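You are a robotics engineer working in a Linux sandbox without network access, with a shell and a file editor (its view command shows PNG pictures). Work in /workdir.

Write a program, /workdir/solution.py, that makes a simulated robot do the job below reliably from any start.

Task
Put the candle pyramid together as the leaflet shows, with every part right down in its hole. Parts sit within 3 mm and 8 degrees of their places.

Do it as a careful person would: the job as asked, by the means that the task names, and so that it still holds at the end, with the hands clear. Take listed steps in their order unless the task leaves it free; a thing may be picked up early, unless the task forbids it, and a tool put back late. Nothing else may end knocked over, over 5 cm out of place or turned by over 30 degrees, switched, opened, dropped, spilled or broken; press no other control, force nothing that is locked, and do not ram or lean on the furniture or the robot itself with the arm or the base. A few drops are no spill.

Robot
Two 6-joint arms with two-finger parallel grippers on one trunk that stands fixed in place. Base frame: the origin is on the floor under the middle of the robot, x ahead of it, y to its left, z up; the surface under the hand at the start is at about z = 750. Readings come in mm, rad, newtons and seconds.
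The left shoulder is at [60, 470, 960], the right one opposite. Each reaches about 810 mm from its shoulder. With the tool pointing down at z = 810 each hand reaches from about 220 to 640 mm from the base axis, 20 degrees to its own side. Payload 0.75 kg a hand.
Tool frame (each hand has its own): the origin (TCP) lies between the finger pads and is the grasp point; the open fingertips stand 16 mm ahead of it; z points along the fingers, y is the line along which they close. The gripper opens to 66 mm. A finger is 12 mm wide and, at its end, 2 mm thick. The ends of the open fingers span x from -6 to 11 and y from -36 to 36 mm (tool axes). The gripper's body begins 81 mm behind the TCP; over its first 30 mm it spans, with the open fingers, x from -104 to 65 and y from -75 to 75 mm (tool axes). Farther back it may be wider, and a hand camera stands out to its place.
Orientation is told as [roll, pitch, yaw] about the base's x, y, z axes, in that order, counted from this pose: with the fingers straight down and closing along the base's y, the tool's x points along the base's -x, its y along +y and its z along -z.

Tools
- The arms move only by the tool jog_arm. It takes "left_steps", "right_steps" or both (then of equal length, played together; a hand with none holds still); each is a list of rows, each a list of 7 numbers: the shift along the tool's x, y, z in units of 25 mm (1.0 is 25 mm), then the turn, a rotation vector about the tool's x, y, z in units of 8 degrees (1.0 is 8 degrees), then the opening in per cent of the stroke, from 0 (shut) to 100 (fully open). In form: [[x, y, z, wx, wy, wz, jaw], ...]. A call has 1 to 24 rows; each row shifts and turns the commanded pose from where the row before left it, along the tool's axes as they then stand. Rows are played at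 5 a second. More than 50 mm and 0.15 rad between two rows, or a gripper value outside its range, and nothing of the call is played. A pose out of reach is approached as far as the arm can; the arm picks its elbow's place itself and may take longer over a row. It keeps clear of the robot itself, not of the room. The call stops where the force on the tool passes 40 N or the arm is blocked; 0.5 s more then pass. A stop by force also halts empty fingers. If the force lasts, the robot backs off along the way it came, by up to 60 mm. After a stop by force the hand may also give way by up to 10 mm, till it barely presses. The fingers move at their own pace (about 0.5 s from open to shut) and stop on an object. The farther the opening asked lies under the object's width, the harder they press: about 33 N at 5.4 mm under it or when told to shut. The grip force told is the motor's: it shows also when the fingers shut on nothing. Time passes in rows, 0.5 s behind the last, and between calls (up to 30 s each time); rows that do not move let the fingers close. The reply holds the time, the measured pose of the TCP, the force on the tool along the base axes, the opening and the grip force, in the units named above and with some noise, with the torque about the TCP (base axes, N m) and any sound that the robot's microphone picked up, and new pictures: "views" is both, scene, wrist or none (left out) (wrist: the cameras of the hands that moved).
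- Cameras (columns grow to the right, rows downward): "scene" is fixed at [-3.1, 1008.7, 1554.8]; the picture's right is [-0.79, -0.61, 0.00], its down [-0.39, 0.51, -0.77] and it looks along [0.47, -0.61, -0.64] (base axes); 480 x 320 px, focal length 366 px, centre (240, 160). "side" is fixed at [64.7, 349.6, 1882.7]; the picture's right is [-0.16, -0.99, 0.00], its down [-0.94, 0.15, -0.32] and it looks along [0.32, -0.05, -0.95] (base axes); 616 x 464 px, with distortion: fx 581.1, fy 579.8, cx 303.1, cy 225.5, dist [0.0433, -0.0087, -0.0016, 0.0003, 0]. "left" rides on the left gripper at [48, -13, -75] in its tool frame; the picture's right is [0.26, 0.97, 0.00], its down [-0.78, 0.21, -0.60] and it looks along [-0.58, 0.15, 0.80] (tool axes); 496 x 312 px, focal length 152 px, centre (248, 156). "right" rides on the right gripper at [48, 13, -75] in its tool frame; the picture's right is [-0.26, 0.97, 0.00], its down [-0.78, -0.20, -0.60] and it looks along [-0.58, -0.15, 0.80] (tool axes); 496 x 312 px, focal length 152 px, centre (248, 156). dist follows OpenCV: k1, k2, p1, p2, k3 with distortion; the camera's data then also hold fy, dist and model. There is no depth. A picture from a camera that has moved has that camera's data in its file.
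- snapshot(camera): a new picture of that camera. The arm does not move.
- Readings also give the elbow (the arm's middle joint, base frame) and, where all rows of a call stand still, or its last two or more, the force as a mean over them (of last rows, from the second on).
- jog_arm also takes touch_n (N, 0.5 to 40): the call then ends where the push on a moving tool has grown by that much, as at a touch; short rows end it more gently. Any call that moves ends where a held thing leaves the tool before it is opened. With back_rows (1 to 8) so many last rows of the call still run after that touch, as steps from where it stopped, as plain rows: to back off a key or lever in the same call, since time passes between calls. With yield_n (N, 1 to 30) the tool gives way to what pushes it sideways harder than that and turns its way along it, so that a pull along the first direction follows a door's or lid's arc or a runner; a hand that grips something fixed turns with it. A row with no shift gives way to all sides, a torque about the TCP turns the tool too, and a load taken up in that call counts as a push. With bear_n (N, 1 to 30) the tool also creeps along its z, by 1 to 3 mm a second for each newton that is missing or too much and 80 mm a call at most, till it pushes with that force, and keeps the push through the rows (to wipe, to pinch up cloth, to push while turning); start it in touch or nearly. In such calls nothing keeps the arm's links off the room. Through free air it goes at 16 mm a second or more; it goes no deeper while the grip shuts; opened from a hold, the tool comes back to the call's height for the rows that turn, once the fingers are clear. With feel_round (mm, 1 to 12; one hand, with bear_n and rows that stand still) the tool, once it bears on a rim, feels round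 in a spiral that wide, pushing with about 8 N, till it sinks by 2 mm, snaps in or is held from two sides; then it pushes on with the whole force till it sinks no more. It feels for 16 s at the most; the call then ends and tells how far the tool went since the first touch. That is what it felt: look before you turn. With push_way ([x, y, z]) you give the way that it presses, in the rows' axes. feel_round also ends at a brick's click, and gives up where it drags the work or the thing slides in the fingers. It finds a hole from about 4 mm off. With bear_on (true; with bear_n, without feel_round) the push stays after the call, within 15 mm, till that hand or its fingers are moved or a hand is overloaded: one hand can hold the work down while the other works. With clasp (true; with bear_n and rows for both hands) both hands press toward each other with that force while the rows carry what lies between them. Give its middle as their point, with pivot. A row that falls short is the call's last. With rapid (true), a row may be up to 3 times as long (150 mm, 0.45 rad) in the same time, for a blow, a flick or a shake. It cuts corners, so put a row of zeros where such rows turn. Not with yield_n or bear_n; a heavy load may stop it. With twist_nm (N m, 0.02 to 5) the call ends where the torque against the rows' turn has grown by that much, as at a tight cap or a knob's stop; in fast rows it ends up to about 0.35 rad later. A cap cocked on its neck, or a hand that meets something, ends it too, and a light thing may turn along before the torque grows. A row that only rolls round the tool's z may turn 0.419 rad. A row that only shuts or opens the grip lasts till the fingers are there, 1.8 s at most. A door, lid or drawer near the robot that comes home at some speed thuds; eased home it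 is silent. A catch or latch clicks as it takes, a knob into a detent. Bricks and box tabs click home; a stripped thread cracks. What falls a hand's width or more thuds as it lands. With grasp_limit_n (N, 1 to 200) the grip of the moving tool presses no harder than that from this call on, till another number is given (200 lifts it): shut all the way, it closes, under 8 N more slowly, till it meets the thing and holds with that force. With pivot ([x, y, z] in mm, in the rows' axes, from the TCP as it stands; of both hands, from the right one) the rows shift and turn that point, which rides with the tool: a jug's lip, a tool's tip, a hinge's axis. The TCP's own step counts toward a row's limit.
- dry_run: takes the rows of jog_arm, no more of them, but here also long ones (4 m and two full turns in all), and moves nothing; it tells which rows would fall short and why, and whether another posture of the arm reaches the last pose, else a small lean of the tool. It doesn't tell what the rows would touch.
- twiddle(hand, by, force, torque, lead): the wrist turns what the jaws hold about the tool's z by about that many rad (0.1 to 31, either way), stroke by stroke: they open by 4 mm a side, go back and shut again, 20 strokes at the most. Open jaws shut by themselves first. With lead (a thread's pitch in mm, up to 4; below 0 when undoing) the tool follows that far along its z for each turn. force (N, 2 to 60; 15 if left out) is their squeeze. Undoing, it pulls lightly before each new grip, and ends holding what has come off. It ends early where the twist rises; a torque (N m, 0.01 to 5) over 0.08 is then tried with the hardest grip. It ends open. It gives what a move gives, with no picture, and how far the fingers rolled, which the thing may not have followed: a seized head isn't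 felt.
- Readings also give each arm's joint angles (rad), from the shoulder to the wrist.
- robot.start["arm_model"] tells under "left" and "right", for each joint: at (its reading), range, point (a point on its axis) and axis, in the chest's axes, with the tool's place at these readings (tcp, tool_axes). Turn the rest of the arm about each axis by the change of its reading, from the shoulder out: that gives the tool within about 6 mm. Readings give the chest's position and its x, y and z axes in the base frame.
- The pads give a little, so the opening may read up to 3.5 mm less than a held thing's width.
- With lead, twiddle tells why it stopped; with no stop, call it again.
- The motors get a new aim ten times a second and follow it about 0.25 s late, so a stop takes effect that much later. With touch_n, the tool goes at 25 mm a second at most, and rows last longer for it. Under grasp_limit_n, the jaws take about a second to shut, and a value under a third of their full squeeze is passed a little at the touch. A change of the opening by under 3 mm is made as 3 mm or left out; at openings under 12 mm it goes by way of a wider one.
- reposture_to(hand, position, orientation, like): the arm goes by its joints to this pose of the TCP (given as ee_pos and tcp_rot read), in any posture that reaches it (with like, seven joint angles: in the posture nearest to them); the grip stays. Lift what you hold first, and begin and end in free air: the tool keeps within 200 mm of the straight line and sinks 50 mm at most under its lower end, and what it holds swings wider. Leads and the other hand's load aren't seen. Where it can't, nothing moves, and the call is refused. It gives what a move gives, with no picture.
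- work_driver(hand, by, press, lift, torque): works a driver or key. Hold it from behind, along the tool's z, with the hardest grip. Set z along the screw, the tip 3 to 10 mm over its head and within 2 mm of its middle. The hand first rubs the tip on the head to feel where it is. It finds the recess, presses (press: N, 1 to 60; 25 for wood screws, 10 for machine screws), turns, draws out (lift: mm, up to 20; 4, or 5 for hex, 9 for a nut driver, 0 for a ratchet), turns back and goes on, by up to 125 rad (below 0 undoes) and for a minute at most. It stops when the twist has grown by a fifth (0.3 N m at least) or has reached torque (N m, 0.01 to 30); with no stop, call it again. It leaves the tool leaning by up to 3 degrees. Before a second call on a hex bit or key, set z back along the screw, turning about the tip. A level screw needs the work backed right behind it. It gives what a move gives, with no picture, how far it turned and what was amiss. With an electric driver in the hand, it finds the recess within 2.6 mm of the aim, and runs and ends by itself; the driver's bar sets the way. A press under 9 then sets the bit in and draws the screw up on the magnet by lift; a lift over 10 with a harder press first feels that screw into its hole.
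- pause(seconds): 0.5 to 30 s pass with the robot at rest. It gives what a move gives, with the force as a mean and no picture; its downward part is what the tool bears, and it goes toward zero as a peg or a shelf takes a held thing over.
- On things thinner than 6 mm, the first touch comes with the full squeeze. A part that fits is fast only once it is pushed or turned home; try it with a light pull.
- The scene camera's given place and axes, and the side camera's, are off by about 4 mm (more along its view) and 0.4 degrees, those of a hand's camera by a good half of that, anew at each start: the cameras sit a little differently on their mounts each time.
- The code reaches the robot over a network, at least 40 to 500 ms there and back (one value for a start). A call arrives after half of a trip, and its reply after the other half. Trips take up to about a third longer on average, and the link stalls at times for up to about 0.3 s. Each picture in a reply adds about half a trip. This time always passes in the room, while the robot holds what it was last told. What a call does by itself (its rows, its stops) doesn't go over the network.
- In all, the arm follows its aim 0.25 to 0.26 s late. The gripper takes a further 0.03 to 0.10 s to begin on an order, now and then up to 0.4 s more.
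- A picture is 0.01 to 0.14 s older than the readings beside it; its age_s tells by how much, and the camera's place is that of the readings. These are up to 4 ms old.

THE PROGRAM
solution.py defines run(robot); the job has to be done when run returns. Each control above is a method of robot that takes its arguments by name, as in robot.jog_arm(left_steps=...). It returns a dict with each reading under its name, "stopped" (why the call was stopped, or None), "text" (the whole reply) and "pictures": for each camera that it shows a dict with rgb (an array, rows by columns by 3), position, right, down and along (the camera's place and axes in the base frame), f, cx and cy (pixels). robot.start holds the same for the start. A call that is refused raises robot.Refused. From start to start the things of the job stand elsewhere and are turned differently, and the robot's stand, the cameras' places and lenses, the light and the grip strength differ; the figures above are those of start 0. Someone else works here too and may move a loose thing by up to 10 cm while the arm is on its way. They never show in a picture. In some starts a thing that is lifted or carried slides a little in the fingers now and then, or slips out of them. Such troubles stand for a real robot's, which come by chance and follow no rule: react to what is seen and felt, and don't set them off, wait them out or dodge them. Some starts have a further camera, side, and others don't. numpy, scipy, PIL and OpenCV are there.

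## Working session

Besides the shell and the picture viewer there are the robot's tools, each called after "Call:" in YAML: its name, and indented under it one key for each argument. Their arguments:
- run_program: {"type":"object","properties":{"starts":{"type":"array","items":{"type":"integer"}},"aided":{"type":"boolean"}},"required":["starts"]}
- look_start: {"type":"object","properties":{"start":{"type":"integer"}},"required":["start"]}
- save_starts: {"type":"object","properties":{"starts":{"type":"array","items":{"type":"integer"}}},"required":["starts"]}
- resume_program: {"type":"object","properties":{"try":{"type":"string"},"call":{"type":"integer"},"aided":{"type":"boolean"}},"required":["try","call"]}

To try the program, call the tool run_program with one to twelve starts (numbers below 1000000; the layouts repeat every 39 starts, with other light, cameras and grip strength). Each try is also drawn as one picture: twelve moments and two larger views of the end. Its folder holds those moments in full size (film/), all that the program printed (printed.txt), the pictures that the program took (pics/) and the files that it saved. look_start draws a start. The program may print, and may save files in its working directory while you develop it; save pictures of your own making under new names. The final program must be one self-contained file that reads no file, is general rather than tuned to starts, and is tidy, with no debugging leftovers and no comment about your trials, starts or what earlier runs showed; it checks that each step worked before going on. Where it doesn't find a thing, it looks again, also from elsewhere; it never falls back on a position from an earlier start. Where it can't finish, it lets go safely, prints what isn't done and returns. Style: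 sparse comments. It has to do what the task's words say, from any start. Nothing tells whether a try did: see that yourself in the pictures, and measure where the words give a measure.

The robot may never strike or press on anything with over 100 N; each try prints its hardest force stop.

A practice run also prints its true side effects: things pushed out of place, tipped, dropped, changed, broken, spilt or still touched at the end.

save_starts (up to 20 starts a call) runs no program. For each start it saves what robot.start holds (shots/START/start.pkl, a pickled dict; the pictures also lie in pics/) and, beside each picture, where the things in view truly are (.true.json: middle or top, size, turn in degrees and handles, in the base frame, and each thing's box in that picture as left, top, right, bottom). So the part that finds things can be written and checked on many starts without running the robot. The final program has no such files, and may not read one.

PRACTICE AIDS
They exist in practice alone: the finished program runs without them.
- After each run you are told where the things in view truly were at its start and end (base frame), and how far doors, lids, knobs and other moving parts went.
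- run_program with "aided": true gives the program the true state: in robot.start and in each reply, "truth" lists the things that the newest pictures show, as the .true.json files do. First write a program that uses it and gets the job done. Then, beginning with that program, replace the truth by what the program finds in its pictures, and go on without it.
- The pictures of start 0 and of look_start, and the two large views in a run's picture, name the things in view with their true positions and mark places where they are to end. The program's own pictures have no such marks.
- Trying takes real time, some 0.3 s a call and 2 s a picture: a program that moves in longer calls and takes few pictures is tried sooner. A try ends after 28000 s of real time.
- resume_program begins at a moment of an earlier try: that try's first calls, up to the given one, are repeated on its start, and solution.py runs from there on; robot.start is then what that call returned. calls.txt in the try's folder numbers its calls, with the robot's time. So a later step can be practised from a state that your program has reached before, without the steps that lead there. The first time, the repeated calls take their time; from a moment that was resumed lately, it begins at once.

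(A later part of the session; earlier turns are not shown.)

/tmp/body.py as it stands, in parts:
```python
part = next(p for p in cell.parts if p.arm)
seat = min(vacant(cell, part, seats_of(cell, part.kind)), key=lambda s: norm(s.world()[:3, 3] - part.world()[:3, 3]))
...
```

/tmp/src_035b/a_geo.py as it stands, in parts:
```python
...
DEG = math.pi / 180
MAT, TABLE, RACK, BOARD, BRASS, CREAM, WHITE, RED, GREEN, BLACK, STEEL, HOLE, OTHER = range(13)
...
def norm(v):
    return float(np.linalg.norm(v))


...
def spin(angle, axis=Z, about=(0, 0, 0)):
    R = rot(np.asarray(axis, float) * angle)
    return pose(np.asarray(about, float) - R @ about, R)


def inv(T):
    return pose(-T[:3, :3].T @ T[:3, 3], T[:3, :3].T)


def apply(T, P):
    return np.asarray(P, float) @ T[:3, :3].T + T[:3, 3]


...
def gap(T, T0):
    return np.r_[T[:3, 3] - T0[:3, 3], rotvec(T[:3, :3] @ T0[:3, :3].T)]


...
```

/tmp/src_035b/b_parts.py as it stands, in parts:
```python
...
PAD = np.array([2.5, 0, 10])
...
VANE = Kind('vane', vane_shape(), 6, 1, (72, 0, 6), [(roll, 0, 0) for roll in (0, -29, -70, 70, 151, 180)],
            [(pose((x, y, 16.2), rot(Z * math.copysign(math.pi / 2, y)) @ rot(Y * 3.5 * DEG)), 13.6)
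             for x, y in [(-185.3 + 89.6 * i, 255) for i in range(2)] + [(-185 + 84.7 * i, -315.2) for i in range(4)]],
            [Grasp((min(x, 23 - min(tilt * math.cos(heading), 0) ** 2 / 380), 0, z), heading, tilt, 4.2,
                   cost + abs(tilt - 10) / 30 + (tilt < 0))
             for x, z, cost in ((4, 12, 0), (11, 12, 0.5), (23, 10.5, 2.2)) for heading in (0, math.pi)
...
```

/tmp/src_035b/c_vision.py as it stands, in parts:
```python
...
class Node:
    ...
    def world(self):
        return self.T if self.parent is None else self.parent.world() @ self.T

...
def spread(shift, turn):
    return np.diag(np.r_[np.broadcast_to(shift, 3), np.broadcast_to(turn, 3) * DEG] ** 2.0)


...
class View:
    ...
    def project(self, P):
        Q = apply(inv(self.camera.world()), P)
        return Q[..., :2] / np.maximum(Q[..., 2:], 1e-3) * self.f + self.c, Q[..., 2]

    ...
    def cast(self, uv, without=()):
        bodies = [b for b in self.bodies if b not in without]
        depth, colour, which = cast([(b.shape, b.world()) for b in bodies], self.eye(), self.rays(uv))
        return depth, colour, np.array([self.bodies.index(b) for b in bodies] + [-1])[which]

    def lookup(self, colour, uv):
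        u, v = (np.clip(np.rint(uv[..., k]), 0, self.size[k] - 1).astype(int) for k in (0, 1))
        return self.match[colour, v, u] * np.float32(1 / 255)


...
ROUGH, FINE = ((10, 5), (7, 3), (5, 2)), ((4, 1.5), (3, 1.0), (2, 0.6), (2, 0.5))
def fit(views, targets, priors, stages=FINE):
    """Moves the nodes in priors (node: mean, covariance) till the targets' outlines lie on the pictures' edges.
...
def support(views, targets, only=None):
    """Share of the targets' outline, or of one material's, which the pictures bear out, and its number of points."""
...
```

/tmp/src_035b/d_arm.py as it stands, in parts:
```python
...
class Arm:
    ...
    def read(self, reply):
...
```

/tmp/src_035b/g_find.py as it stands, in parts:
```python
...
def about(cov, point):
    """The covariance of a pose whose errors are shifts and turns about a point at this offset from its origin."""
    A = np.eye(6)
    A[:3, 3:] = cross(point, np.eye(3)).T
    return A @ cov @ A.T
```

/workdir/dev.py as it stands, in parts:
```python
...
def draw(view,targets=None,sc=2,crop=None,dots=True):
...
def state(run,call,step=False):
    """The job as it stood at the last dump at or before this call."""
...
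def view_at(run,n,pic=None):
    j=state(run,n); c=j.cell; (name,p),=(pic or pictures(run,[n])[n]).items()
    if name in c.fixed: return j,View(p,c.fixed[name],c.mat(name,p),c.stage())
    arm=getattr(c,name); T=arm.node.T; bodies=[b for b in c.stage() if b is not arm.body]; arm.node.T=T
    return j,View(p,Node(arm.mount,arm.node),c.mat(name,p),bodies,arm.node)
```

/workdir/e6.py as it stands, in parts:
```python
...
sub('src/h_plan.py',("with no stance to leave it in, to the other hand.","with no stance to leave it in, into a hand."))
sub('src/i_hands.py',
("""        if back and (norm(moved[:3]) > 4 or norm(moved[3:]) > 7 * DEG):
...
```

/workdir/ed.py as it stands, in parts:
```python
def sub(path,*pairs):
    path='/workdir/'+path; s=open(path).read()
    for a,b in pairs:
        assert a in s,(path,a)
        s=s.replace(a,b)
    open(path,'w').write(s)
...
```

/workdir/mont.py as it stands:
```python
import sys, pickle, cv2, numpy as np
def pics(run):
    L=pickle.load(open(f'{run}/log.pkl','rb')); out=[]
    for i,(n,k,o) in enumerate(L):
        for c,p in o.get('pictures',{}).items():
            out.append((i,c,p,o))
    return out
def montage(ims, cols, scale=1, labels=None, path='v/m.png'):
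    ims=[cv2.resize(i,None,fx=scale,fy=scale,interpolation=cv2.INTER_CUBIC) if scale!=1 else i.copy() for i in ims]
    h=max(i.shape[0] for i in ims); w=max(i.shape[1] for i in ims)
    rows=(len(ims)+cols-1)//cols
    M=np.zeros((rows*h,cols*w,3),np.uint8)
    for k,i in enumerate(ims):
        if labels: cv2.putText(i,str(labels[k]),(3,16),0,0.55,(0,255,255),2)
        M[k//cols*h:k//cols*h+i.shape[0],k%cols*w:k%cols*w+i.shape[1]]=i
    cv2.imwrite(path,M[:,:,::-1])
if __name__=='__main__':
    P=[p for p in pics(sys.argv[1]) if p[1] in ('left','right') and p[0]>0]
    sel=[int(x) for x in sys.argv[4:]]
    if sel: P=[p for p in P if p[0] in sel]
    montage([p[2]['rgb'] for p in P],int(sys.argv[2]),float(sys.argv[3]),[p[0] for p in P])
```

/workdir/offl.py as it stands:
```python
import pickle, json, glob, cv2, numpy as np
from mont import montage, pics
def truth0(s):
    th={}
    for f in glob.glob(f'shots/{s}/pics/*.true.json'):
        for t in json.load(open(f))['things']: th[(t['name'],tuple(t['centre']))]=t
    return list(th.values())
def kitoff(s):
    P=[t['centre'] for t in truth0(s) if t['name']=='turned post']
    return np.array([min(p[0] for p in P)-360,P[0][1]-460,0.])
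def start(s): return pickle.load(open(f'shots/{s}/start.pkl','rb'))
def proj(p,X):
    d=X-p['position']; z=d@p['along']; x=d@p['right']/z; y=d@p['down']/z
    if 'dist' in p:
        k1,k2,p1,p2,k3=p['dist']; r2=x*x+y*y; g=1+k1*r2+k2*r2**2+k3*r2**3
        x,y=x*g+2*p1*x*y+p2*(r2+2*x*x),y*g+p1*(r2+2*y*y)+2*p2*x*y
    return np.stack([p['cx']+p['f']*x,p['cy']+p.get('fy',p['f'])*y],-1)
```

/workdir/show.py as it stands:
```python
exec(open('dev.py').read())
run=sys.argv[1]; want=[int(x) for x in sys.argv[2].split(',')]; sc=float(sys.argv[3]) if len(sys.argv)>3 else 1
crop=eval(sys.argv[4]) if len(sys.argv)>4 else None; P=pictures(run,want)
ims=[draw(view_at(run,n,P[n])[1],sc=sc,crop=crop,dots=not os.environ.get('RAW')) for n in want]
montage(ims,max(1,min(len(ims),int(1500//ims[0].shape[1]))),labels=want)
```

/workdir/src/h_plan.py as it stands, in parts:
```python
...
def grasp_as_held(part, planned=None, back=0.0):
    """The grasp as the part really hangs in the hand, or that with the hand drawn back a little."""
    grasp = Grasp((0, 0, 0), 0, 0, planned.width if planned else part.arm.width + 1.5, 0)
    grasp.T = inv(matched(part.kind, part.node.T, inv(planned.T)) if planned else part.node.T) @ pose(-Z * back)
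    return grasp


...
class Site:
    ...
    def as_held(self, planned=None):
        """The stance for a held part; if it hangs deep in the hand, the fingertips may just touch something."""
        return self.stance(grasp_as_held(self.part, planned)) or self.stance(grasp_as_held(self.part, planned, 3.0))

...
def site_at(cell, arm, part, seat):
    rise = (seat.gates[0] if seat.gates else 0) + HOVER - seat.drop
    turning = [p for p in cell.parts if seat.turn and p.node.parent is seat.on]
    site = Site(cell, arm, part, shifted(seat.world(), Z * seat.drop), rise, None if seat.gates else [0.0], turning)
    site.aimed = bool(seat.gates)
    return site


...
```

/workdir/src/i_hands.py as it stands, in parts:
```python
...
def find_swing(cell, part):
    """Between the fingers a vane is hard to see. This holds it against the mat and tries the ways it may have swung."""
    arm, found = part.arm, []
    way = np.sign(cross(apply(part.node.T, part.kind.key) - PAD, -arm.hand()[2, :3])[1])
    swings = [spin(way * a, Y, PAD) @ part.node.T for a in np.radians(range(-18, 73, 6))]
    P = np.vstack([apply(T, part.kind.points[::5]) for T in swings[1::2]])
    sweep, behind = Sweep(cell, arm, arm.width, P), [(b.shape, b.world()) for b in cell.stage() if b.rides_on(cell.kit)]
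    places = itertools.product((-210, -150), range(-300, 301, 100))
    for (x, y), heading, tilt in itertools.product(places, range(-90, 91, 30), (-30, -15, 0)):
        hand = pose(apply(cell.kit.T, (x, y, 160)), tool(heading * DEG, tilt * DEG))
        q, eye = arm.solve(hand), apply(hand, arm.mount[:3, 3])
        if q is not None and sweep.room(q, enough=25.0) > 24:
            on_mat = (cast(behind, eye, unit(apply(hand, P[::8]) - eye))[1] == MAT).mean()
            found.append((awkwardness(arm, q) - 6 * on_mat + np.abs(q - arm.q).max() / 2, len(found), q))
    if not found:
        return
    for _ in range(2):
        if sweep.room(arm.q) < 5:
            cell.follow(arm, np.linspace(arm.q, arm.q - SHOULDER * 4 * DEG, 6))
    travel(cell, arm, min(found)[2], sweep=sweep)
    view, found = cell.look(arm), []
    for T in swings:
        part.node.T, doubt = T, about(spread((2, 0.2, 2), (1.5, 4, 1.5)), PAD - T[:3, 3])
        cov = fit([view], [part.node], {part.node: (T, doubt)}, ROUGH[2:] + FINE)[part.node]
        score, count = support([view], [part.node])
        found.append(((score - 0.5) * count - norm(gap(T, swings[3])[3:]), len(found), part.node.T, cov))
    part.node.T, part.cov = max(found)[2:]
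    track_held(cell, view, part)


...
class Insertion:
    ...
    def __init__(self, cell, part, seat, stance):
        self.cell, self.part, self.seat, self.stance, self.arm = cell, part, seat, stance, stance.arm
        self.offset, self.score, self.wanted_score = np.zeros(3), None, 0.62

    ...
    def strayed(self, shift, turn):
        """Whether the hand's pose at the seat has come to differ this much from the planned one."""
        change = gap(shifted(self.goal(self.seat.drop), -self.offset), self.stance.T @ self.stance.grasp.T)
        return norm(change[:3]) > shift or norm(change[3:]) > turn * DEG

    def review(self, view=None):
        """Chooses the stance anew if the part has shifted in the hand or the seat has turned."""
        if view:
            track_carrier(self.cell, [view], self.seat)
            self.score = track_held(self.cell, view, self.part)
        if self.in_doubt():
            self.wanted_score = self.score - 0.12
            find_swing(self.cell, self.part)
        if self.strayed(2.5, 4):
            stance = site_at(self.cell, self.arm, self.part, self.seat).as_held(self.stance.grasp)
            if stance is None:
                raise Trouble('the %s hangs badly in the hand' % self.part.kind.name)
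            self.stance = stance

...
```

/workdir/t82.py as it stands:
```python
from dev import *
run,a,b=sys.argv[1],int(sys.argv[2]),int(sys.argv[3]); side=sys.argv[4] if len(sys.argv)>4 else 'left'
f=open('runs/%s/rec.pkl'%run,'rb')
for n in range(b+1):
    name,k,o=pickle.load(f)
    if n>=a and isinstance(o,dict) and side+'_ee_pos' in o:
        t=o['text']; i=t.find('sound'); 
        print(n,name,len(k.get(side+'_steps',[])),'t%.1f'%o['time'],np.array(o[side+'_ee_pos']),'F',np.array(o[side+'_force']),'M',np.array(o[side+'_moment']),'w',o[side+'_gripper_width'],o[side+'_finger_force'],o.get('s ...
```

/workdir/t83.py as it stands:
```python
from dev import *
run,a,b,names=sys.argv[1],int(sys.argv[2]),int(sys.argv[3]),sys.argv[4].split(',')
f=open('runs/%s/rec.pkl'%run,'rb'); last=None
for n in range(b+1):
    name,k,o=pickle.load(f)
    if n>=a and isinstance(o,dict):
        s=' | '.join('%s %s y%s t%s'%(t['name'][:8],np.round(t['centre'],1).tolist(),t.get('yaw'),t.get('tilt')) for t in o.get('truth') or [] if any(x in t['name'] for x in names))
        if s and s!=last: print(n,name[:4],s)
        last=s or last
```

Call:
resume_program:
  try: "035_start136"
  call: 735
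  aided: true

```text
start 136: the program crashed; ended at 1157 s after 0 calls; force stops 0; side effects: py vane1 is still touched; picture: runs/037_start136/film.png
truly, at the start (base frame, mm): snow disc middle [305.0, 81.0, 783.0], turned 176.0 degrees; wooden fir middle [320.0, 352.0, 794.0], turned 95.0 degrees; wooden snowman middle [547.0, 457.0, 793.0], turned -42.0 degrees; turned post middle [360.0, 410.0, 838.0], turned -90.0 degrees; pyramid candle middle [360.0, -5.0, 797.0], turned -90.0 degrees; turned post middle [440.0, 410.0, 838.0], turned -90.0 degrees; pyramid candle middle [440.0, -5.0, 797.0], turned -90.0 degrees; turned post middle [520.0, 410.0, 838.0], turned -90.0 degrees; pyramid candle middle [520.0, -5.0, 797.0], turned -90.0 degrees; turned post middle [600.0, 410.0, 838.0], turned -90.0 degrees; pyramid candle middle [600.0, -5.0, 797.0], turned -90.0 degrees; cross frame middle [593.0, 569.0, 767.0], turned 169.0 degrees; hub shaft middle [565.0, 58.0, 795.0], turned -107.0 degrees; wooden vane middle [310.0, 536.0, 764.0], turned 42.0 degrees; wooden vane middle [430.0, 544.0, 777.0], turned 90.0 degrees; wooden vane middle [340.0, -125.0, 777.0], turned -90.0 degrees
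truly, at the end (base frame, mm): snow disc middle [524.0, 240.0, 793.0], turned -39.0 degrees; wooden fir middle [550.0, 220.0, 821.0], turned -45.0 degrees; wooden snowman middle [498.0, 262.0, 820.0], turned -4.0 degrees; turned post middle [572.0, 288.0, 838.0], turned -92.0 degrees; pyramid candle middle [607.0, 240.0, 819.0], turned -77.0 degrees; turned post middle [572.0, 192.0, 838.0], turned -114.0 degrees; pyramid candle middle [523.0, 157.0, 819.0], turned 25.0 degrees; turned post middle [476.0, 192.0, 838.0], turned -117.0 degrees; pyramid candle middle [524.0, 323.0, 819.0], turned -120.0 degrees; turned post middle [476.0, 288.0, 838.0], turned -86.0 degrees; pyramid candle middle [441.0, 241.0, 819.0], turned -10.0 degrees; cross frame middle [524.0, 240.0, 897.0], turned 90.0 degrees; hub shaft middle [524.0, 240.0, 887.0], turned 150.0 degrees; wooden vane middle [310.0, 536.0, 764.0], turned 42.0 degrees; wooden vane middle [580.0, 206.0, 962.0], turned -31.0 degrees; wooden vane middle [340.0, -125.0, 777.0], turned -90.0 degrees
Traceback (most recent call last):
  File "solution.py", line 3014, in run
    ins = Insertion(cell, part, seat, site_at(cell, part.arm, part, seat).as_held()); ins.score = 0.5
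  File "solution.py", line 2289, in __init__
    self.cell, self.part, self.seat, self.stance, self.arm = cell, part, seat, stance, stance.arm
                                                                                       ^^^^^^^^^^
AttributeError: 'NoneType' object has no attribute 'arm'
```

```bash
cd /workdir && cat runs/036_start177/trace.txt | cut -c1-130 | head -40 | tr '\n' ';' | fold -w 4000; echo; tail -8 runs/036_start177/trace.txt; grep -n snap runs/036_start177/calls.txt | awk -F'[: ]' '$2>775 && $2<800' | cut -c1-40
```

```text
0 -- leave final [11,18,184] tool 1 c 1;4 ! swung [1.3,29.8,-1.1] [0.1,-0.1,1.9] s 0.66;11  o [0.2,-1.5,31] t 0.2 s 0.62;21  o [-0.8,-1.2,19.3] t 0.9 s 0.55;25  o [-0.2,0.1,19.7] t 1 s 0.64;27  P [0,-0.3,15.5] t 0.2 s 0.55;38  o [0.5,-0.3,17.4] t 0.9 s 0.5 off [0,0.5];40  P [0.4,-0.9,15.9] t 0.5 s 0.54 off [0,0.5];51  o [0.8,-0.6,16.5] t 1.2 s 0.53 off [-0.1,1];60  o [0.8,-0.1,17] t 1.4 s 0.64 off [-0.1,1];66  o [0.6,-0.2,17.3] t 1.7 s 0.58 off [-0.1,1];71  o [0.4,-0.5,17] t 1.8 s 0.57 off [-0.1,1];73  P [0.6,-0.4,16.1] t 1.7 s 0.56 off [-0.1,1];76  o [1.3,0.8,18.9] t 2.1 s 0.66 off [-0.9,0.6];81  o [0.1,-0.9,18] t 1.7 s 0.5 off [-0.9,0.6];89  o [0.8,-0.4,17.2] t 1.4 s 0.61 off [-0.9,0.6];95  o [0.6,-0.6,17.6] t 1.6 s 0.56 off [-0.9,0.6];97  P [1,0.1,16.4] t 1.3 s 0.55 off [-0.9,0.6];100  o [0.6,0.2,18] t 1.2 s 0.61 off [-1.2,0];102  P [1.3,0.6,16.3] t 0.9 s 0.59 off [-1.2,0];112  o [0.6,0.1,18.4] t 1.5 s 0.58 off [-1.7,-0.5];118  o [0.2,-0.5,18] t 1.6 s 0.55 off [-1.7,-0.5];120  P [0.9,-0.1,16.7] t 1.3 s 0.6 off [-1.7,-0.5];125  o [0.3,0.6,18.4] t 1.3 s 0.64 off [-1.7,0.2];134  o [0.4,0,19.2] t 1.7 s 0.59 off [-1.7,0.2];136  P [0.9,0.1,15.8] t 1.4 s 0.62 off [-1.7,0.2];141  o [0.8,0.8,17.7] t 0.9 s 0.65 off [-0.7,-1];144  o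 [0.4,1,17.3] t 1.1 s 0.62 off [-0.7,-1];147  o [0.2,0.8,18.9] t 1 s 0.65 off [-0.7,-1];149 ! approach again;155  o [0.7,0,29.5] t 0.6 s 0.66 off [-0.7,-1];159  o [0.3,0.7,17.8] t 1 s 0.66 off [-0.7,-1];161  P [0.5,1,15.6] t 0.7 s 0.64 off [-0.7,-1];164  o [0.3,1.1,17.7] t 1.1 s 0.66 off [-0.5,-1.6];168  o [0.2,0.9,17.3] t 0.9 s 0.61 off [-0.5,-1.6];171  o [0.4,0.6,17.8] t 1.5 s 0.66 off [-0.5,-1.6];180  o [0.8,0.3,18.2] t 1.5 s 0.66 off [-0.5,-1.6];182  P [1.2,0.9,17.5] t 1.7 s 0.65 off [-0.5,-1.6];189  o [1.9,1.6,19.1] t 1.1 s 0.62 off [-1.3,-1.8];196  o [1.6,1.2,20] t 1.5 s 0.74 off [-1.3,-1.8];
305  P [0.4,-1.9,8.5] t 5.3 s 0.8 off [-0.4,-1]
308 ! approach again
314  o [-0.7,-0.8,27.9] t 0.1 s 0.79 off [-0.4,0.9]
318  o [0.7,-0.1,16.1] t 0.5 s 0.8 off [-0.4,0.9]
320  o [-0.1,0.2,16.4] t 0.3 s 0.82 off [-0.4,0.9]
322  P [-0.1,0.9,8.8] t 1 s 0.6 off [-0.4,0.9]
325  sunk [0.3,-0.8,-0.6]
328  seated vane [0,0,-0.3] t 2.4 s 0.86
779:779 1252.4 s snapshot
783:783 1261.5 s snapshot
787:787 1270.4 s snapshot
790:790 1273.8 s snapshot
```

```bash
cd /workdir && sed -n '41,200p' runs/036_start177/trace.txt | cut -c1-130 | tr '\n' ';' | fold -w 4000; echo; python show.py 036_start177 "4,8,27,196,305,322" 2 "(130,20,360,250)"
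```

```text
201  o [1.2,1.1,22.4] t 2.6 s 0.71 off [-1.3,-1.8];203 ! approach again;209  o [1.9,1.7,31.3] t 0.9 s 0.7 off [-1.3,-1.8];215  o [1.8,1.2,23.2] t 1.6 s 0.66 off [-1.3,-1.8];217  P [2.8,1.5,17.3] t 1.7 s 0.66 off [-1.3,-1.8];228  o [3.8,1.7,19.8] t 1.3 s 0.7 off [-1.6,-2.2];230 ! approach again;236  o [1.9,1.5,30.6] t 2.6 s 0.73 off [-1.6,-2.2];246  o [0.2,3,18.2] t 3.1 s 0.62 off [-1.6,-2.2];256  o [1.6,1.1,22.6] t 4.5 s 0.75 off [-1.6,-2.2];260  o [1,0.7,26.3] t 4.8 s 0.75 off [-1.6,-2.2];262  P [2.6,1.3,17.9] t 5.2 s 0.73 off [-1.6,-2.2];270  o [2.6,1.9,20.2] t 3.7 s 0.69 off [-1.6,-2.3];280  o [2.1,1.9,18.6] t 4.5 s 0.75 off [-1.6,-2.3];282 ! approach again;282 ! TROUBLE the vane hangs badly in the hand in approach>review;285 ! put_away;285 -- leave relay [-96,255,16] tool 27 c 0.5;291  o [0.9,-0.7,29.3] t 0.3 s 0.71;295  o [0.4,0.1,19] t 1.3 s 0.7;297  P [1.8,-0.6,13.2] t 0.9 s 0.72;301  o [-0.1,-0.3,15.7] t 0.6 s 0.71 off [-0.7,0.2];303  P [0.1,-2,9.8] t 4.9 s 0.82 off [-0.7,0.2];304  STUCK [1.1,0.5,9.5];305  P [0.4,-1.9,8.5] t 5.3 s 0.8 off [-0.4,-1];308 ! approach again;314  o [-0.7,-0.8,27.9] t 0.1 s 0.79 off [-0.4,0.9];318  o [0.7,-0.1,16.1] t 0.5 s 0.8 off [-0.4,0.9];320  o [-0.1,0.2,16.4] t 0.3 s 0.82 off [-0.4,0.9];322  P [-0.1,0.9,8.8] t 1 s 0.6 off [-0.4,0.9];325  sunk [0.3,-0.8,-0.6];328  seated vane [0,0,-0.3] t 2.4 s 0.86;
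```

View /workdir/v/m.png

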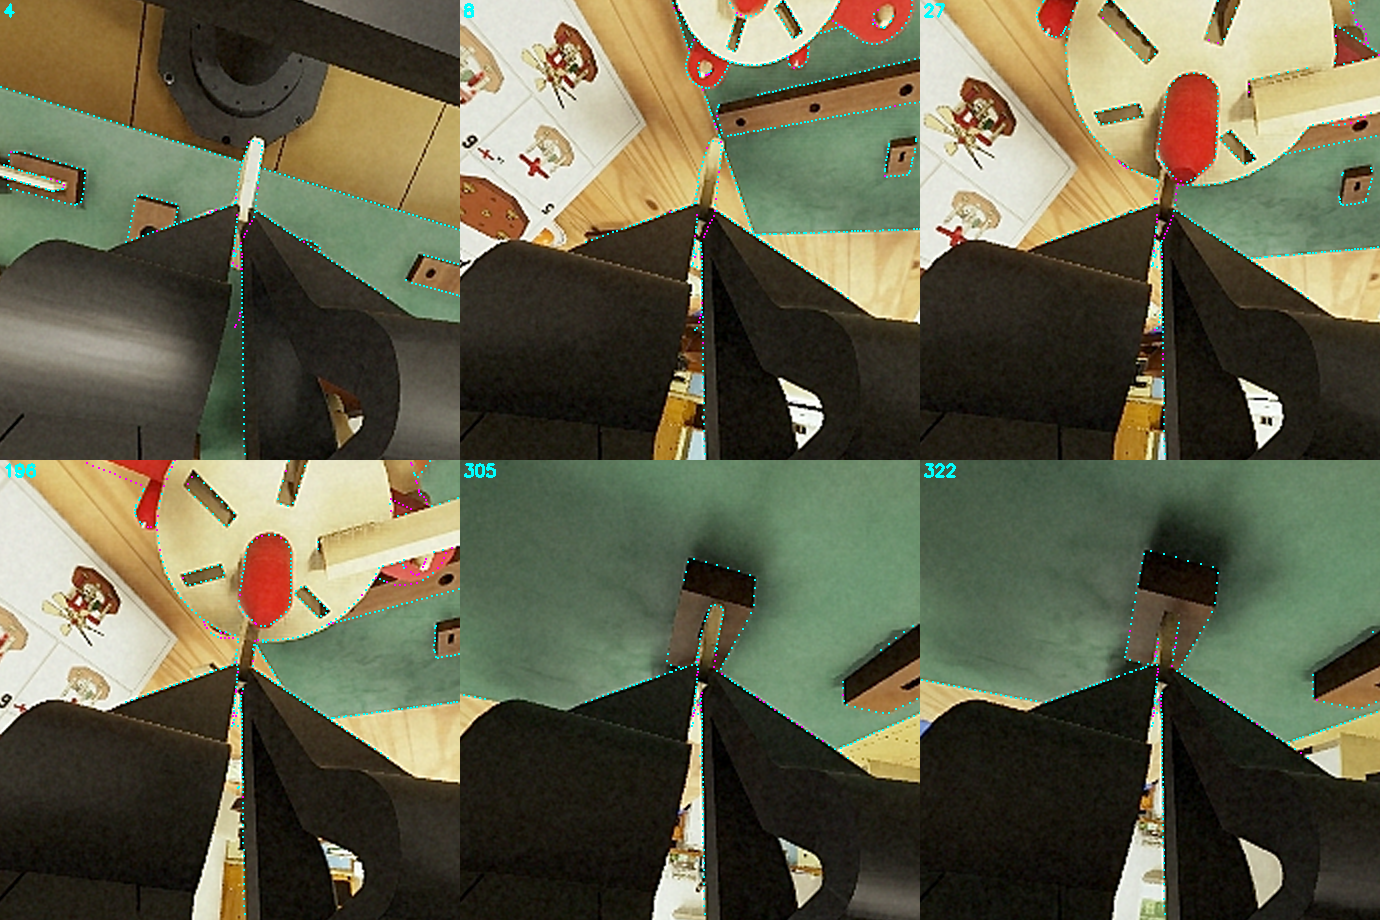

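```bash
cd /workdir && cat > t112.py <<'E'
exec(open('dev.py').read())
j,v=view_at('036_start177',4); c=j.cell; p=next(p for p in c.parts if p.arm)
start=next(q for q in state('035_start177',779).cell.parts if q.arm).node.T
fin=next(q for q in state('036_start177',322).cell.parts if q.arm).node.T
print('late',gap(fin,start)[3:]/DEG, apply(inv(fin),PAD), apply(inv(start),PAD))
ims=[]
for a in range(18,61,6):
    T=spin(a*DEG,Y,PAD)@start; p.node.T=T
    fit([v],[p.node],{p.node:(T,about(spread((2,0.2,2),(1.5,4,1.5)),PAD-T[:3,3]))},ROUGH[2:]+FINE)
    s,k=support([v],[p.node]); print(a,round(s,2),k,round((s-.5)*k,1),(gap(p.node.T,start)[3:]/DEG).round(1),apply(inv(p.node.T),PAD))
    ims.append(draw(v,[p.node],5,(230,80,275,200)))
cv2.imwrite('v/m.png',np.hstack(ims)[...,::-1])
E
python t112.py
```

```text
late [ 1.34 38.45 -1.31] [-5.73 -0.2  16.55] [ 3.33  0.03 11.64]
18 0.44 55 -3.2 [ 0.7 17.1 -0.8] [ 2.73  0.09 12.05]
24 0.49 51 -0.5 [ 1.1 23.  -1.3] [ 2.45  0.12 11.96]
30 0.61 54 5.8 [ 1.3 29.8 -1. ] [ 2.59  0.15 13.28]
36 0.57 48 3.5 [ 1.7 34.4 -1.2] [ 2.99  0.12 13.16]
42 0.57 42 3.0 [ 1.7 40.4 -0.9] [ 2.06  0.13 12.12]
48 0.63 38 5.1 [ 2.  46.4 -1.1] [ 1.22  0.16 11.52]
54 0.62 38 4.5 [ 1.9 52.  -1.5] [ 1.34  0.17 11.75]
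60 0.39 49 -5.3 [ 0.7 58.5 -0.3] [ 2.49  0.06 10.79]
```

View /workdir/v/m.png

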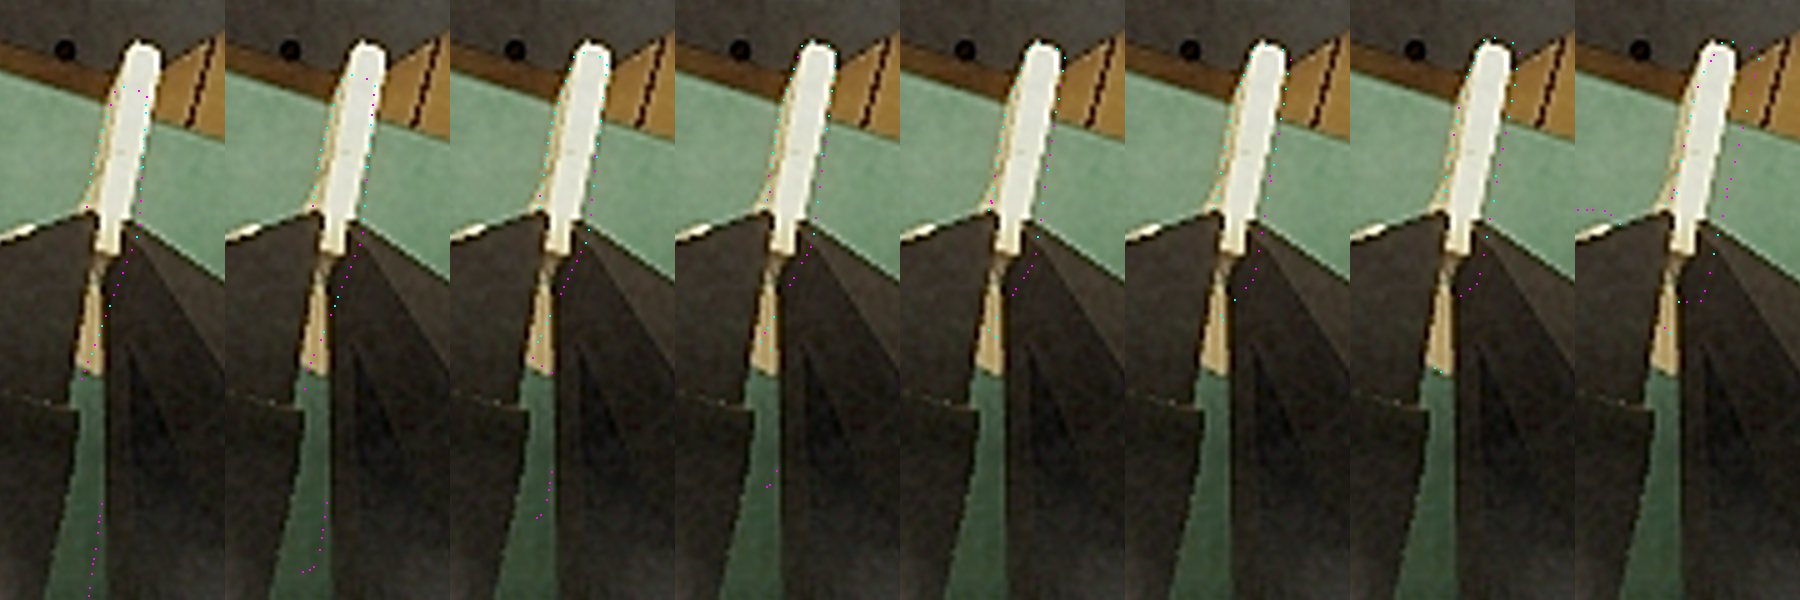

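```bash
cd /workdir && sed -n '/^class View/,/^class Edges/p' src/c_vision.py; cat > t112.py <<'E'
exec(open('dev.py').read())
j,v=view_at('036_start177',4); c=j.cell; p=next(p for p in c.parts if p.arm)
start=next(q for q in state('035_start177',779).cell.parts if q.arm).node.T
for a in range(-18,73,6):
    T=spin(a*DEG,Y,PAD)@start; p.node.T=T
    fit([v],[p.node],{p.node:(T,about(spread((2,0.2,2),(1.5,4,1.5)),PAD-T[:3,3]))},ROUGH[2:]+FINE)
    uv=v.project(apply(p.world(),p.kind.points))[0]; vis=v.cast(uv)[2]==v.bodies.index(p.node)
    s,k=support([v],[p.node]); print(a,round(s,2),k,round((s-.5)*k,1),vis.sum(),v.lookup(MAT,uv[vis]).sum().round(1),(gap(p.node.T,start)[3:]/DEG).round(1),apply(inv(p.node.T),PAD))
E
python t112.py
```

```text
class View:
    """One picture, the node of its camera and the nodes of the things that stood there."""

    def __init__(self, picture, camera, mat, bodies, hand=None):
        self.rgb, self.camera, self.bodies, self.hand = picture['rgb'], camera, bodies, hand
        self.f = np.array([picture['f'], picture.get('fy', picture['f'])])
        self.c = np.array([picture['cx'], picture['cy']]) - 0.5
        if picture.get('dist') is not None:
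            lens = np.array([[self.f[0], 0, self.c[0]], [0, self.f[1], self.c[1]], [0, 0, 1]])
            self.rgb = cv2.undistort(self.rgb, lens, np.array(picture['dist'], float))
        self.size = np.array(self.rgb.shape[1::-1]) - (0, 12 if hand else 0)
        self.match = materials(self.rgb, mat)

    def eye(self):
        return self.camera.world()[:3, 3]

    def project(self, P):
        Q = apply(inv(self.camera.world()), P)
        return Q[..., :2] / np.maximum(Q[..., 2:], 1e-3) * self.f + self.c, Q[..., 2]

    def inside(self, uv, border=3):
        return ((uv > border) & (uv < self.size - 1 - border)).all(-1)

    def rays(self, uv):
        return unit(np.c_[(uv - self.c) / self.f, np.ones(len(uv))]) @ self.camera.world()[:3, :3].T

    def cast(self, uv, without=()):
        bodies = [b for b in self.bodies if b not in without]
        depth, colour, which = cast([(b.shape, b.world()) for b in bodies], self.eye(), self.rays(uv))
        return depth, colour, np.array([self.bodies.index(b) for b in bodies] + [-1])[which]

    def lookup(self, colour, uv):
        u, v = (np.clip(np.rint(uv[..., k]), 0, self.size[k] - 1).astype(int) for k in (0, 1))
        return self.match[colour, v, u] * np.float32(1 / 255)


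class Edges:
-18 0.29 49 -10.5 130 74.1 [  0.  -18.4   0.1] [ 3.44  0.05 11.89]
-12 0.25 52 -13.1 125 68.0 [  0.2 -11.3  -0.3] [ 3.58  0.08 12.33]
-6 0.26 56 -13.5 113 60.0 [ 0.2 -5.4  0. ] [ 3.18  0.07 12.07]
0 0.33 55 -9.6 102 44.5 [ 0.2  1.2 -0.1] [ 3.72  0.06 12.08]
6 0.4 54 -5.4 100 40.8 [ 0.5  6.  -0.5] [ 3.27  0.09 12.35]
12 0.45 54 -3.0 97 38.1 [ 0.7 11.2 -0.7] [ 2.28  0.1  11.88]
18 0.44 55 -3.2 92 30.9 [ 0.7 17.1 -0.8] [ 2.73  0.09 12.05]
24 0.49 51 -0.5 89 24.4 [ 1.1 23.  -1.3] [ 2.45  0.12 11.96]
30 0.61 54 5.8 85 16.0 [ 1.3 29.8 -1. ] [ 2.59  0.15 13.28]
36 0.57 48 3.5 92 17.3 [ 1.7 34.4 -1.2] [ 2.99  0.12 13.16]
42 0.57 42 3.0 99 20.5 [ 1.7 40.4 -0.9] [ 2.06  0.13 12.12]
48 0.63 38 5.1 108 22.2 [ 2.  46.4 -1.1] [ 1.22  0.16 11.52]
54 0.62 38 4.5 127 10.0 [ 1.9 52.  -1.5] [ 1.34  0.17 11.75]
60 0.39 49 -5.3 195 69.0 [ 0.7 58.5 -0.3] [ 2.49  0.06 10.79]
66 0.29 50 -10.7 308 127.4 [ 0.7 65.1 -0.6] [ 2.48  0.07 10.45]
72 0.31 43 -8.0 404 162.6 [ 0.1 73.3 -0.5] [ 2.89  0.05 11.61]
```

```bash
cd /workdir && python - <<'E'
from ed import *
sub('src/i_hands.py',("""        found.append(((score - 0.5) * count - norm(gap(T, swings[3])[3:]), len(found), part.node.T, cov))
""","""        uv = view.project(apply(part.world(), part.kind.points))[0]
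        bare = view.lookup(MAT, uv[view.cast(uv)[2] == view.bodies.index(part.node)]).sum()
        found.append(((score - 0.5) * count - bare - norm(gap(T, swings[3])[3:]), len(found), part.node.T, cov))
"""),
("""            find_swing(self.cell, self.part)
        if self.strayed(2.5, 4):
            stance = site_at(self.cell, self.arm, self.part, self.seat).as_held(self.stance.grasp)
            if stance is None:
""","""            find_swing(self.cell, self.part)
        if self.strayed(2.5, 4):
            stance = site_at(self.cell, self.arm, self.part, self.seat).as_held(self.stance.grasp)
            swung = norm(gap(grasp_as_held(self.part, self.planned).T, self.planned.T)[3:]) > 18 * DEG
            if stance is None or swung and self.part.kind is VANE and self.seat.final:
"""),
("self.offset, self.score, self.wanted_score = np.zeros(3), None, 0.62","self.planned, self.offset, self.score, self.wanted_score = stance.grasp, np.zeros(3), None, 0.62"))
E
sed -n '/^class Finder/,/^def lowest/p' src/g_find.py; sed -n '/^def lowest/,$p' src/g_find.py; grep -n "^ROOM\|^STAND\|^KIT\|^MAT_HEIGHT" -A3 src/*.py
```

```text
class Finder:
    """Searches some views for parts that aren't known yet."""

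    def __init__(self, cell, views):
        self.cell, self.views = cell, cell.dress(views)
        self.evidence = [Evidence(view) for view in views]

    def score(self, kind, poses):
        """How well poses on the kit explain the views, from about -1 to 1; nothing sinks into the mat."""
        P = kind.skin @ poses[:, :3, :3].transpose(0, 2, 1) + poses[:, None, :3, 3]
        sunk = (np.maximum(-2 - P[..., 2], 0) * (P[..., 0] > MAT_X[0]) * (P[..., 0] < MAT_X[1])).max(1)
        P, N = apply(self.cell.kit.T, P), kind.normals @ (self.cell.kit.T @ poses)[:, :3, :3].transpose(0, 2, 1)
        total = weight = 0
        for e in self.evidence:
            if e.at(P[::7, ::9], MAT)[1].any():
                gain, seen, sight = e.at(P, kind.colours)
                w = seen * np.maximum(dot(N, sight), 0)
                total, weight = total + (w * gain).sum(1), weight + w.sum(1)
        return total / (weight + 0.08 * len(kind.skin)) - 0.03 * sunk

    def climb(self, kind, T, shift, turn):
        for scale in (1, 0.8, 0.6, 0.4, 0.25):
            d = RNG.normal(size=(120, 6)) * RNG.uniform(0.2, 1.2, (120, 1)) * scale
            d[0] = 0
            key = T @ pose(kind.key)
            poses = np.array([nudge(key, x) for x in d * np.r_[shift, np.radians(turn)]]) @ pose(-kind.key)
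            score = self.score(kind, poses)
            T = poses[score.argmax()]
        return score.max(), T

    def volume(self, colour):
        """The views' mean gain for a material at each voxel over the kit."""
        P = apply(self.cell.kit.T, VOXELS).astype(np.float32)
        total, weight = np.zeros((2, *P.shape[:3]), np.float32)
        for k in range(P.shape[2]):
            for e in self.evidence:
                gain, seen, _ = e.at(P[:, :, k], colour)
                total[:, :, k] += gain * seen
                weight[:, :, k] += seen
        return np.pad(np.moveaxis(total / (weight + 0.7), 2, 0), ((0, 0), (40, 40), (40, 40)), constant_values=-0.3)

    def guesses(self, kind, most=8):
        """The best poses among all that the part may rest in."""
        volume, points = self.volume(kind.colour), kind.skin[kind.colours == kind.colour][:40] - kind.key
        nx, ny = VOXELS.shape[:2]
        best, which, poses = np.full((nx, ny), -np.inf), np.zeros((nx, ny), int), []
        for R, level in itertools.product(kind.rests, (-7, 0, BOARD_TOP)):
            height = level - ((kind.points - kind.key) @ R[2]).min()
            for turn in range(0, 360 // (kind.folds or (1 if R[2, 2] < 0.99 else 360)), 12):
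                Q = rot(Z * turn * DEG) @ R
                cells = np.rint((points @ Q.T + (height - LOW[2]) * Z) / PITCH).astype(int) + (40, 40, 0)
                heat = sum(volume[k, i:i + nx, j:j + ny] for i, j, k in cells if 0 <= k < len(volume)) / len(cells)
                which[heat > best], best = len(poses), np.maximum(best, heat)
                poses.append(pose(height * Z - Q @ kind.key, Q))
        peaks = np.argwhere((best == cv2.dilate(best, np.ones((9, 9)))) & (best > 0))
        peaks = sorted(map(tuple, peaks), key=lambda p: -best[p])[:most]
        return [shifted(poses[which[p]], VOXELS[p][0] * (1, 1, 0)) for p in peaks]

    def confirm(self, kind, T, cov, in_seat=False):
        """Fits a guess to the edges; gives the part and how well the views bear it out."""
        part = Part(kind, self.cell.kit.T @ T, cov, self.cell.kit)
        for view in self.views:
            view.bodies.append(part.node)
        views = nearest_views(self.views, part, 4)
        prior = about(cov, T[:3, :3] @ kind.key)
        part.cov = fit(views, [part.node], {part.node: (T, prior)}, ROUGH[2:] + FINE[:3])[part.node]
        edges, count = support(views, [part.node])
        for view in self.views:
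            view.bodies.remove(part.node)
        colour = self.score(kind, part.node.T[None])[0]
        clash = any(p.kind.shape.distance(apply(inv(p.world()) @ part.world(), kind.points)).min() < -4
                    for p in self.cell.parts if not (in_seat and p.seat))
        clash |= lowest(part) < -6 or apply(inv(self.cell.room.T) @ part.world(), kind.key)[0] > LEAFLET_AT - 3
        return part, 0 if clash or count < 15 or colour < 0.0 else edges + 0.5 * colour

    def accept(self, part):
        self.cell.parts.append(part)
        self.cell.dress(self.views)
        for e in self.evidence:
            e.add([part.node])

    def missing(self, kind):
        return kind.count - sum(part.kind is kind for part in self.cell.parts)

    def search(self):
        for kind in KINDS:
            places = [(T, False) for T, _ in kind.holders if kind not in (FIR, SNOWMAN)]
            places += [(inv(self.cell.kit.T) @ seat.world(), True)
                       for seat in vacant(self.cell, None, seats_of(self.cell, kind))]
            for T, in_seat in places:
                if self.missing(kind) and self.score(kind, T[None])[0] > -0.1:
                    part, quality = self.confirm(kind, T, spread(1.5, 1.5), in_seat)
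                    if quality > 0.75:
                        self.accept(part)
        for least in (0.95, 0.68):
            for kind in KINDS:
                guesses = self.guesses(kind) + [T for T, _ in kind.holders] if self.missing(kind) else []
                while self.missing(kind):
                    climbed = sorted((self.climb(kind, T, (4, 4, 4), (7, 7, 7)) for T in guesses
                                      if self.score(kind, T[None])[0] > 0), key=lambda c: -c[0])
                    tried = [self.confirm(kind, U, spread(4, 7)) for score, T in climbed[:4] if score > 0.1
                             for U in kind.look_alikes(T)]
                    part, quality = max(tried, key=lambda t: t[1], default=(None, 0))
                    if quality < least:
                        break
                    self.accept(part)


def lowest(part):
def lowest(part):
    """The least height over the mat of a part that lies on the kit."""
    x, _, z = apply(part.node.T, part.kind.points).T
    return z[(x > MAT_X[0]) & (x < MAT_X[1])].min(initial=9.0)


def nearest_views(views, part, most):
    """The views that show a part best."""
    rated = []
    for view in views:
        count = len(Edges(view, [part.node]).uv)
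        if count > 8:
            rated.append((count * (1 if view.hand else 0.3), len(rated), view))
    return [view for _, _, view in sorted(rated, reverse=True)[:most]]


def about(cov, point):
    """The covariance of a pose whose errors are shifts and turns about a point at this offset from its origin."""
    A = np.eye(6)
    A[:3, 3:] = cross(point, np.eye(3)).T
    return A @ cov @ A.T
src/e_cell.py:5:MAT_HEIGHT, LEAFLET_AT = 762.0, 127.0
src/e_cell.py:6:KIT, BASE = kit_shape(), base_shape()
src/e_cell.py:7:ROOM = Shape().box(TABLE, (-265, 135), (-560, 520), (-40, -12), edges=False).box(
src/e_cell.py-8-    OTHER, (0, 6), (-232, 197), (-10, 300), pose((LEAFLET_AT, 0, -2), rot(Y * 22 * DEG)), edges=False).done()
src/e_cell.py-9-
src/e_cell.py:10:STAND = Shape().box(OTHER, (-250, 172), (-620, 620), (-260, -126), edges=False).lathe(
src/e_cell.py-11-    OTHER, [(85, -126), (85, 30)], (60, 470, 0)).lathe(OTHER, [(85, -126), (85, 30)], (60, -470, 0)).done()
src/e_cell.py-12-
src/e_cell.py-13-
```

```bash
cd /workdir && awk '$1>=632 && $1<=700' runs/035_start137/trace.txt | cut -c1-140; awk '$1>=157 && $1<=197' runs/035_start134/trace.txt | cut -c1-140; python t82.py 035_start134 168 176 | cut -c1-170
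```

```text
632  seated candle [0,-0.2,0] t 0.7 s 0.93
632 == take candle r [75,-245,0] tilt 0 g [0,59] 40 tool 40 c 0.9 t 948 wall 1265 88 base [-1.4,0.8]
662  taken w 12.7 [-5.4,-0.1,-7.2,-0.9,-0.2,0.7] s 0.66
662 -- leave relay [-165,-245,0] tool 40 c 0.5
669  o [1.4,-1.9,33.5] t 0.4 s 0.74
679  o [0.8,-0.3,19.9] t 0.6 s 0.74
686  o [0.5,-0.2,20.6] t 0.6 s 0.75
688  P [-1.1,-1.8,9.9] t 0.9 s 0.79
690  STUCK [2.1,1.9,6.8]
691  P [1.6,1.9,6.7] t 0.4 s 0.75 off [-0.6,-1.1]
694 ! TROUBLE the candle is not where it was in seated
697 ! TROUBLE the candle is not where it was in seated
699 ! forget candle
157  seated snow disc [-0.4,0,0] t 0.6 s 0.84
157 == take fir l [-216,198,0] tilt 1 g [0,36] 20 tool 20 c 0.5 t 226 wall 330 31 base [-1.2,0.5]
174 ! stopped stopped in row 1 (left hand): the force on the tool passed its limit at 40 N (the readings are from after the stop); the comma
176  taken w 20.3 [1.7,0.2,0.1,1.5,0.2,-0.5] s 0.85
176 -- leave final [15,30,26] tool 20 c 0.2
183  o [1,0.1,21.6] t 0.7 s 0.77
190  o [0.2,-0.2,12.8] t 1.1 s 0.78
192  P [0,-0.2,2.3] t 0.2 s 0.84
193  STUCK [2.4,-1,2.4]
194  P [0.9,-0.3,2.5] t 0.8 s 0.83 off [0,-0.1]
197  seated fir [0.8,0,0] t 0.3 s 0.86
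197 == take snowman l [-166,84,0] tilt 0 g [0,44] 20 tool 20 c 0.4 t 282 wall 390 34 base [-1,0.1]
168 jog_arm 3 t244.7 [309.3 442.  808.4] F [ 0.2 -0.1 -0.7] M [0.06 0.   0.01] w 42.0 0.1 None []
169 jog_arm 3 t245.9 [309.3 442.  807.5] F [ 1.4 -0.5 -0.7] M [0.01 0.   0.01] w 42.0 0.1 None []
170 jog_arm 3 t247.1 [308.3 441.8 807.5] F [ 0.2 -1.2  0.9] M [-0.04 -0.01  0.  ] w 42.0 0.0 None []
171 jog_arm 3 t248.3 [308.1 441.5 807.6] F [-1.2  0.7 -1.8] M [ 0.07 -0.02 -0.06] w 42.0 0.1 None []
172 jog_arm 3 t249.5 [309.4 441.8 808. ] F [-0.2 -0.2 -0.1] M [-0.01  0.02  0.  ] w 42.0 0.1 None []
174 jog_arm 3 t250.7 [308.9 442.  808.3] F [-0.4  0.  -0.1] M [ 0.04 -0.03  0.01] w 20.6 32.9 stopped in row 1 (left hand): the force on the tool passed its limit at 40 N
175 jog_arm 5 t252.2 [307.5 441.5 817.4] F [ 0.8 -0.5  0.7] M [-0.02  0.03 -0.02] w 20.3 32.9 None []
```

```bash
cd /workdir && awk '$1>=640 && $1<=700 && /snap/ {printf "%s ",$1}' runs/035_start137/calls.txt; python show.py 035_start137 "659,662,666,679,688,691" 3 "(180,40,330,190)"; python t83.py 035_start137 640 700 candle | cut -c1-250 | awk 'NR%4==1'
```

```text
641 644 654 659 662 666 669 679 686 688 691 694 697 698 699 700 640 jog_ pyramid  [606.0, 241.0, 819.0] y-79.0 t0 | pyramid  [523.0, 158.0, 819.0] y20.0 t0 | pyramid  [524.0, 324.0, 819.0] y-130.0 t0 | pyramid  [600.0, -5.0, 797.0] y-90.0 t0
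664 jog_ pyramid  [606.0, 241.0, 819.0] y-79.0 t0 | pyramid  [523.0, 158.0, 819.0] y20.0 t0 | pyramid  [524.0, 324.0, 819.0] y-130.0 t0 | pyramid  [369.0, -7.0, 882.0] y-2.0 t1
671 jog_ pyramid  [606.0, 241.0, 819.0] y-79.0 t0 | pyramid  [523.0, 158.0, 819.0] y20.0 t0 | pyramid  [524.0, 324.0, 819.0] y-130.0 t0 | pyramid  [360.0, -9.0, 825.0] y-50.0 t5
683 jog_ pyramid  [606.0, 241.0, 819.0] y-79.0 t0 | pyramid  [523.0, 158.0, 819.0] y20.0 t0 | pyramid  [524.0, 324.0, 819.0] y-130.0 t0 | pyramid  [360.0, -8.0, 827.0] y-50.0 t4
689 jog_ pyramid  [606.0, 241.0, 819.0] y-79.0 t0 | pyramid  [523.0, 158.0, 819.0] y20.0 t0 | pyramid  [524.0, 324.0, 819.0] y-130.0 t0 | pyramid  [359.0, -9.0, 813.0] y-50.0 t5
```

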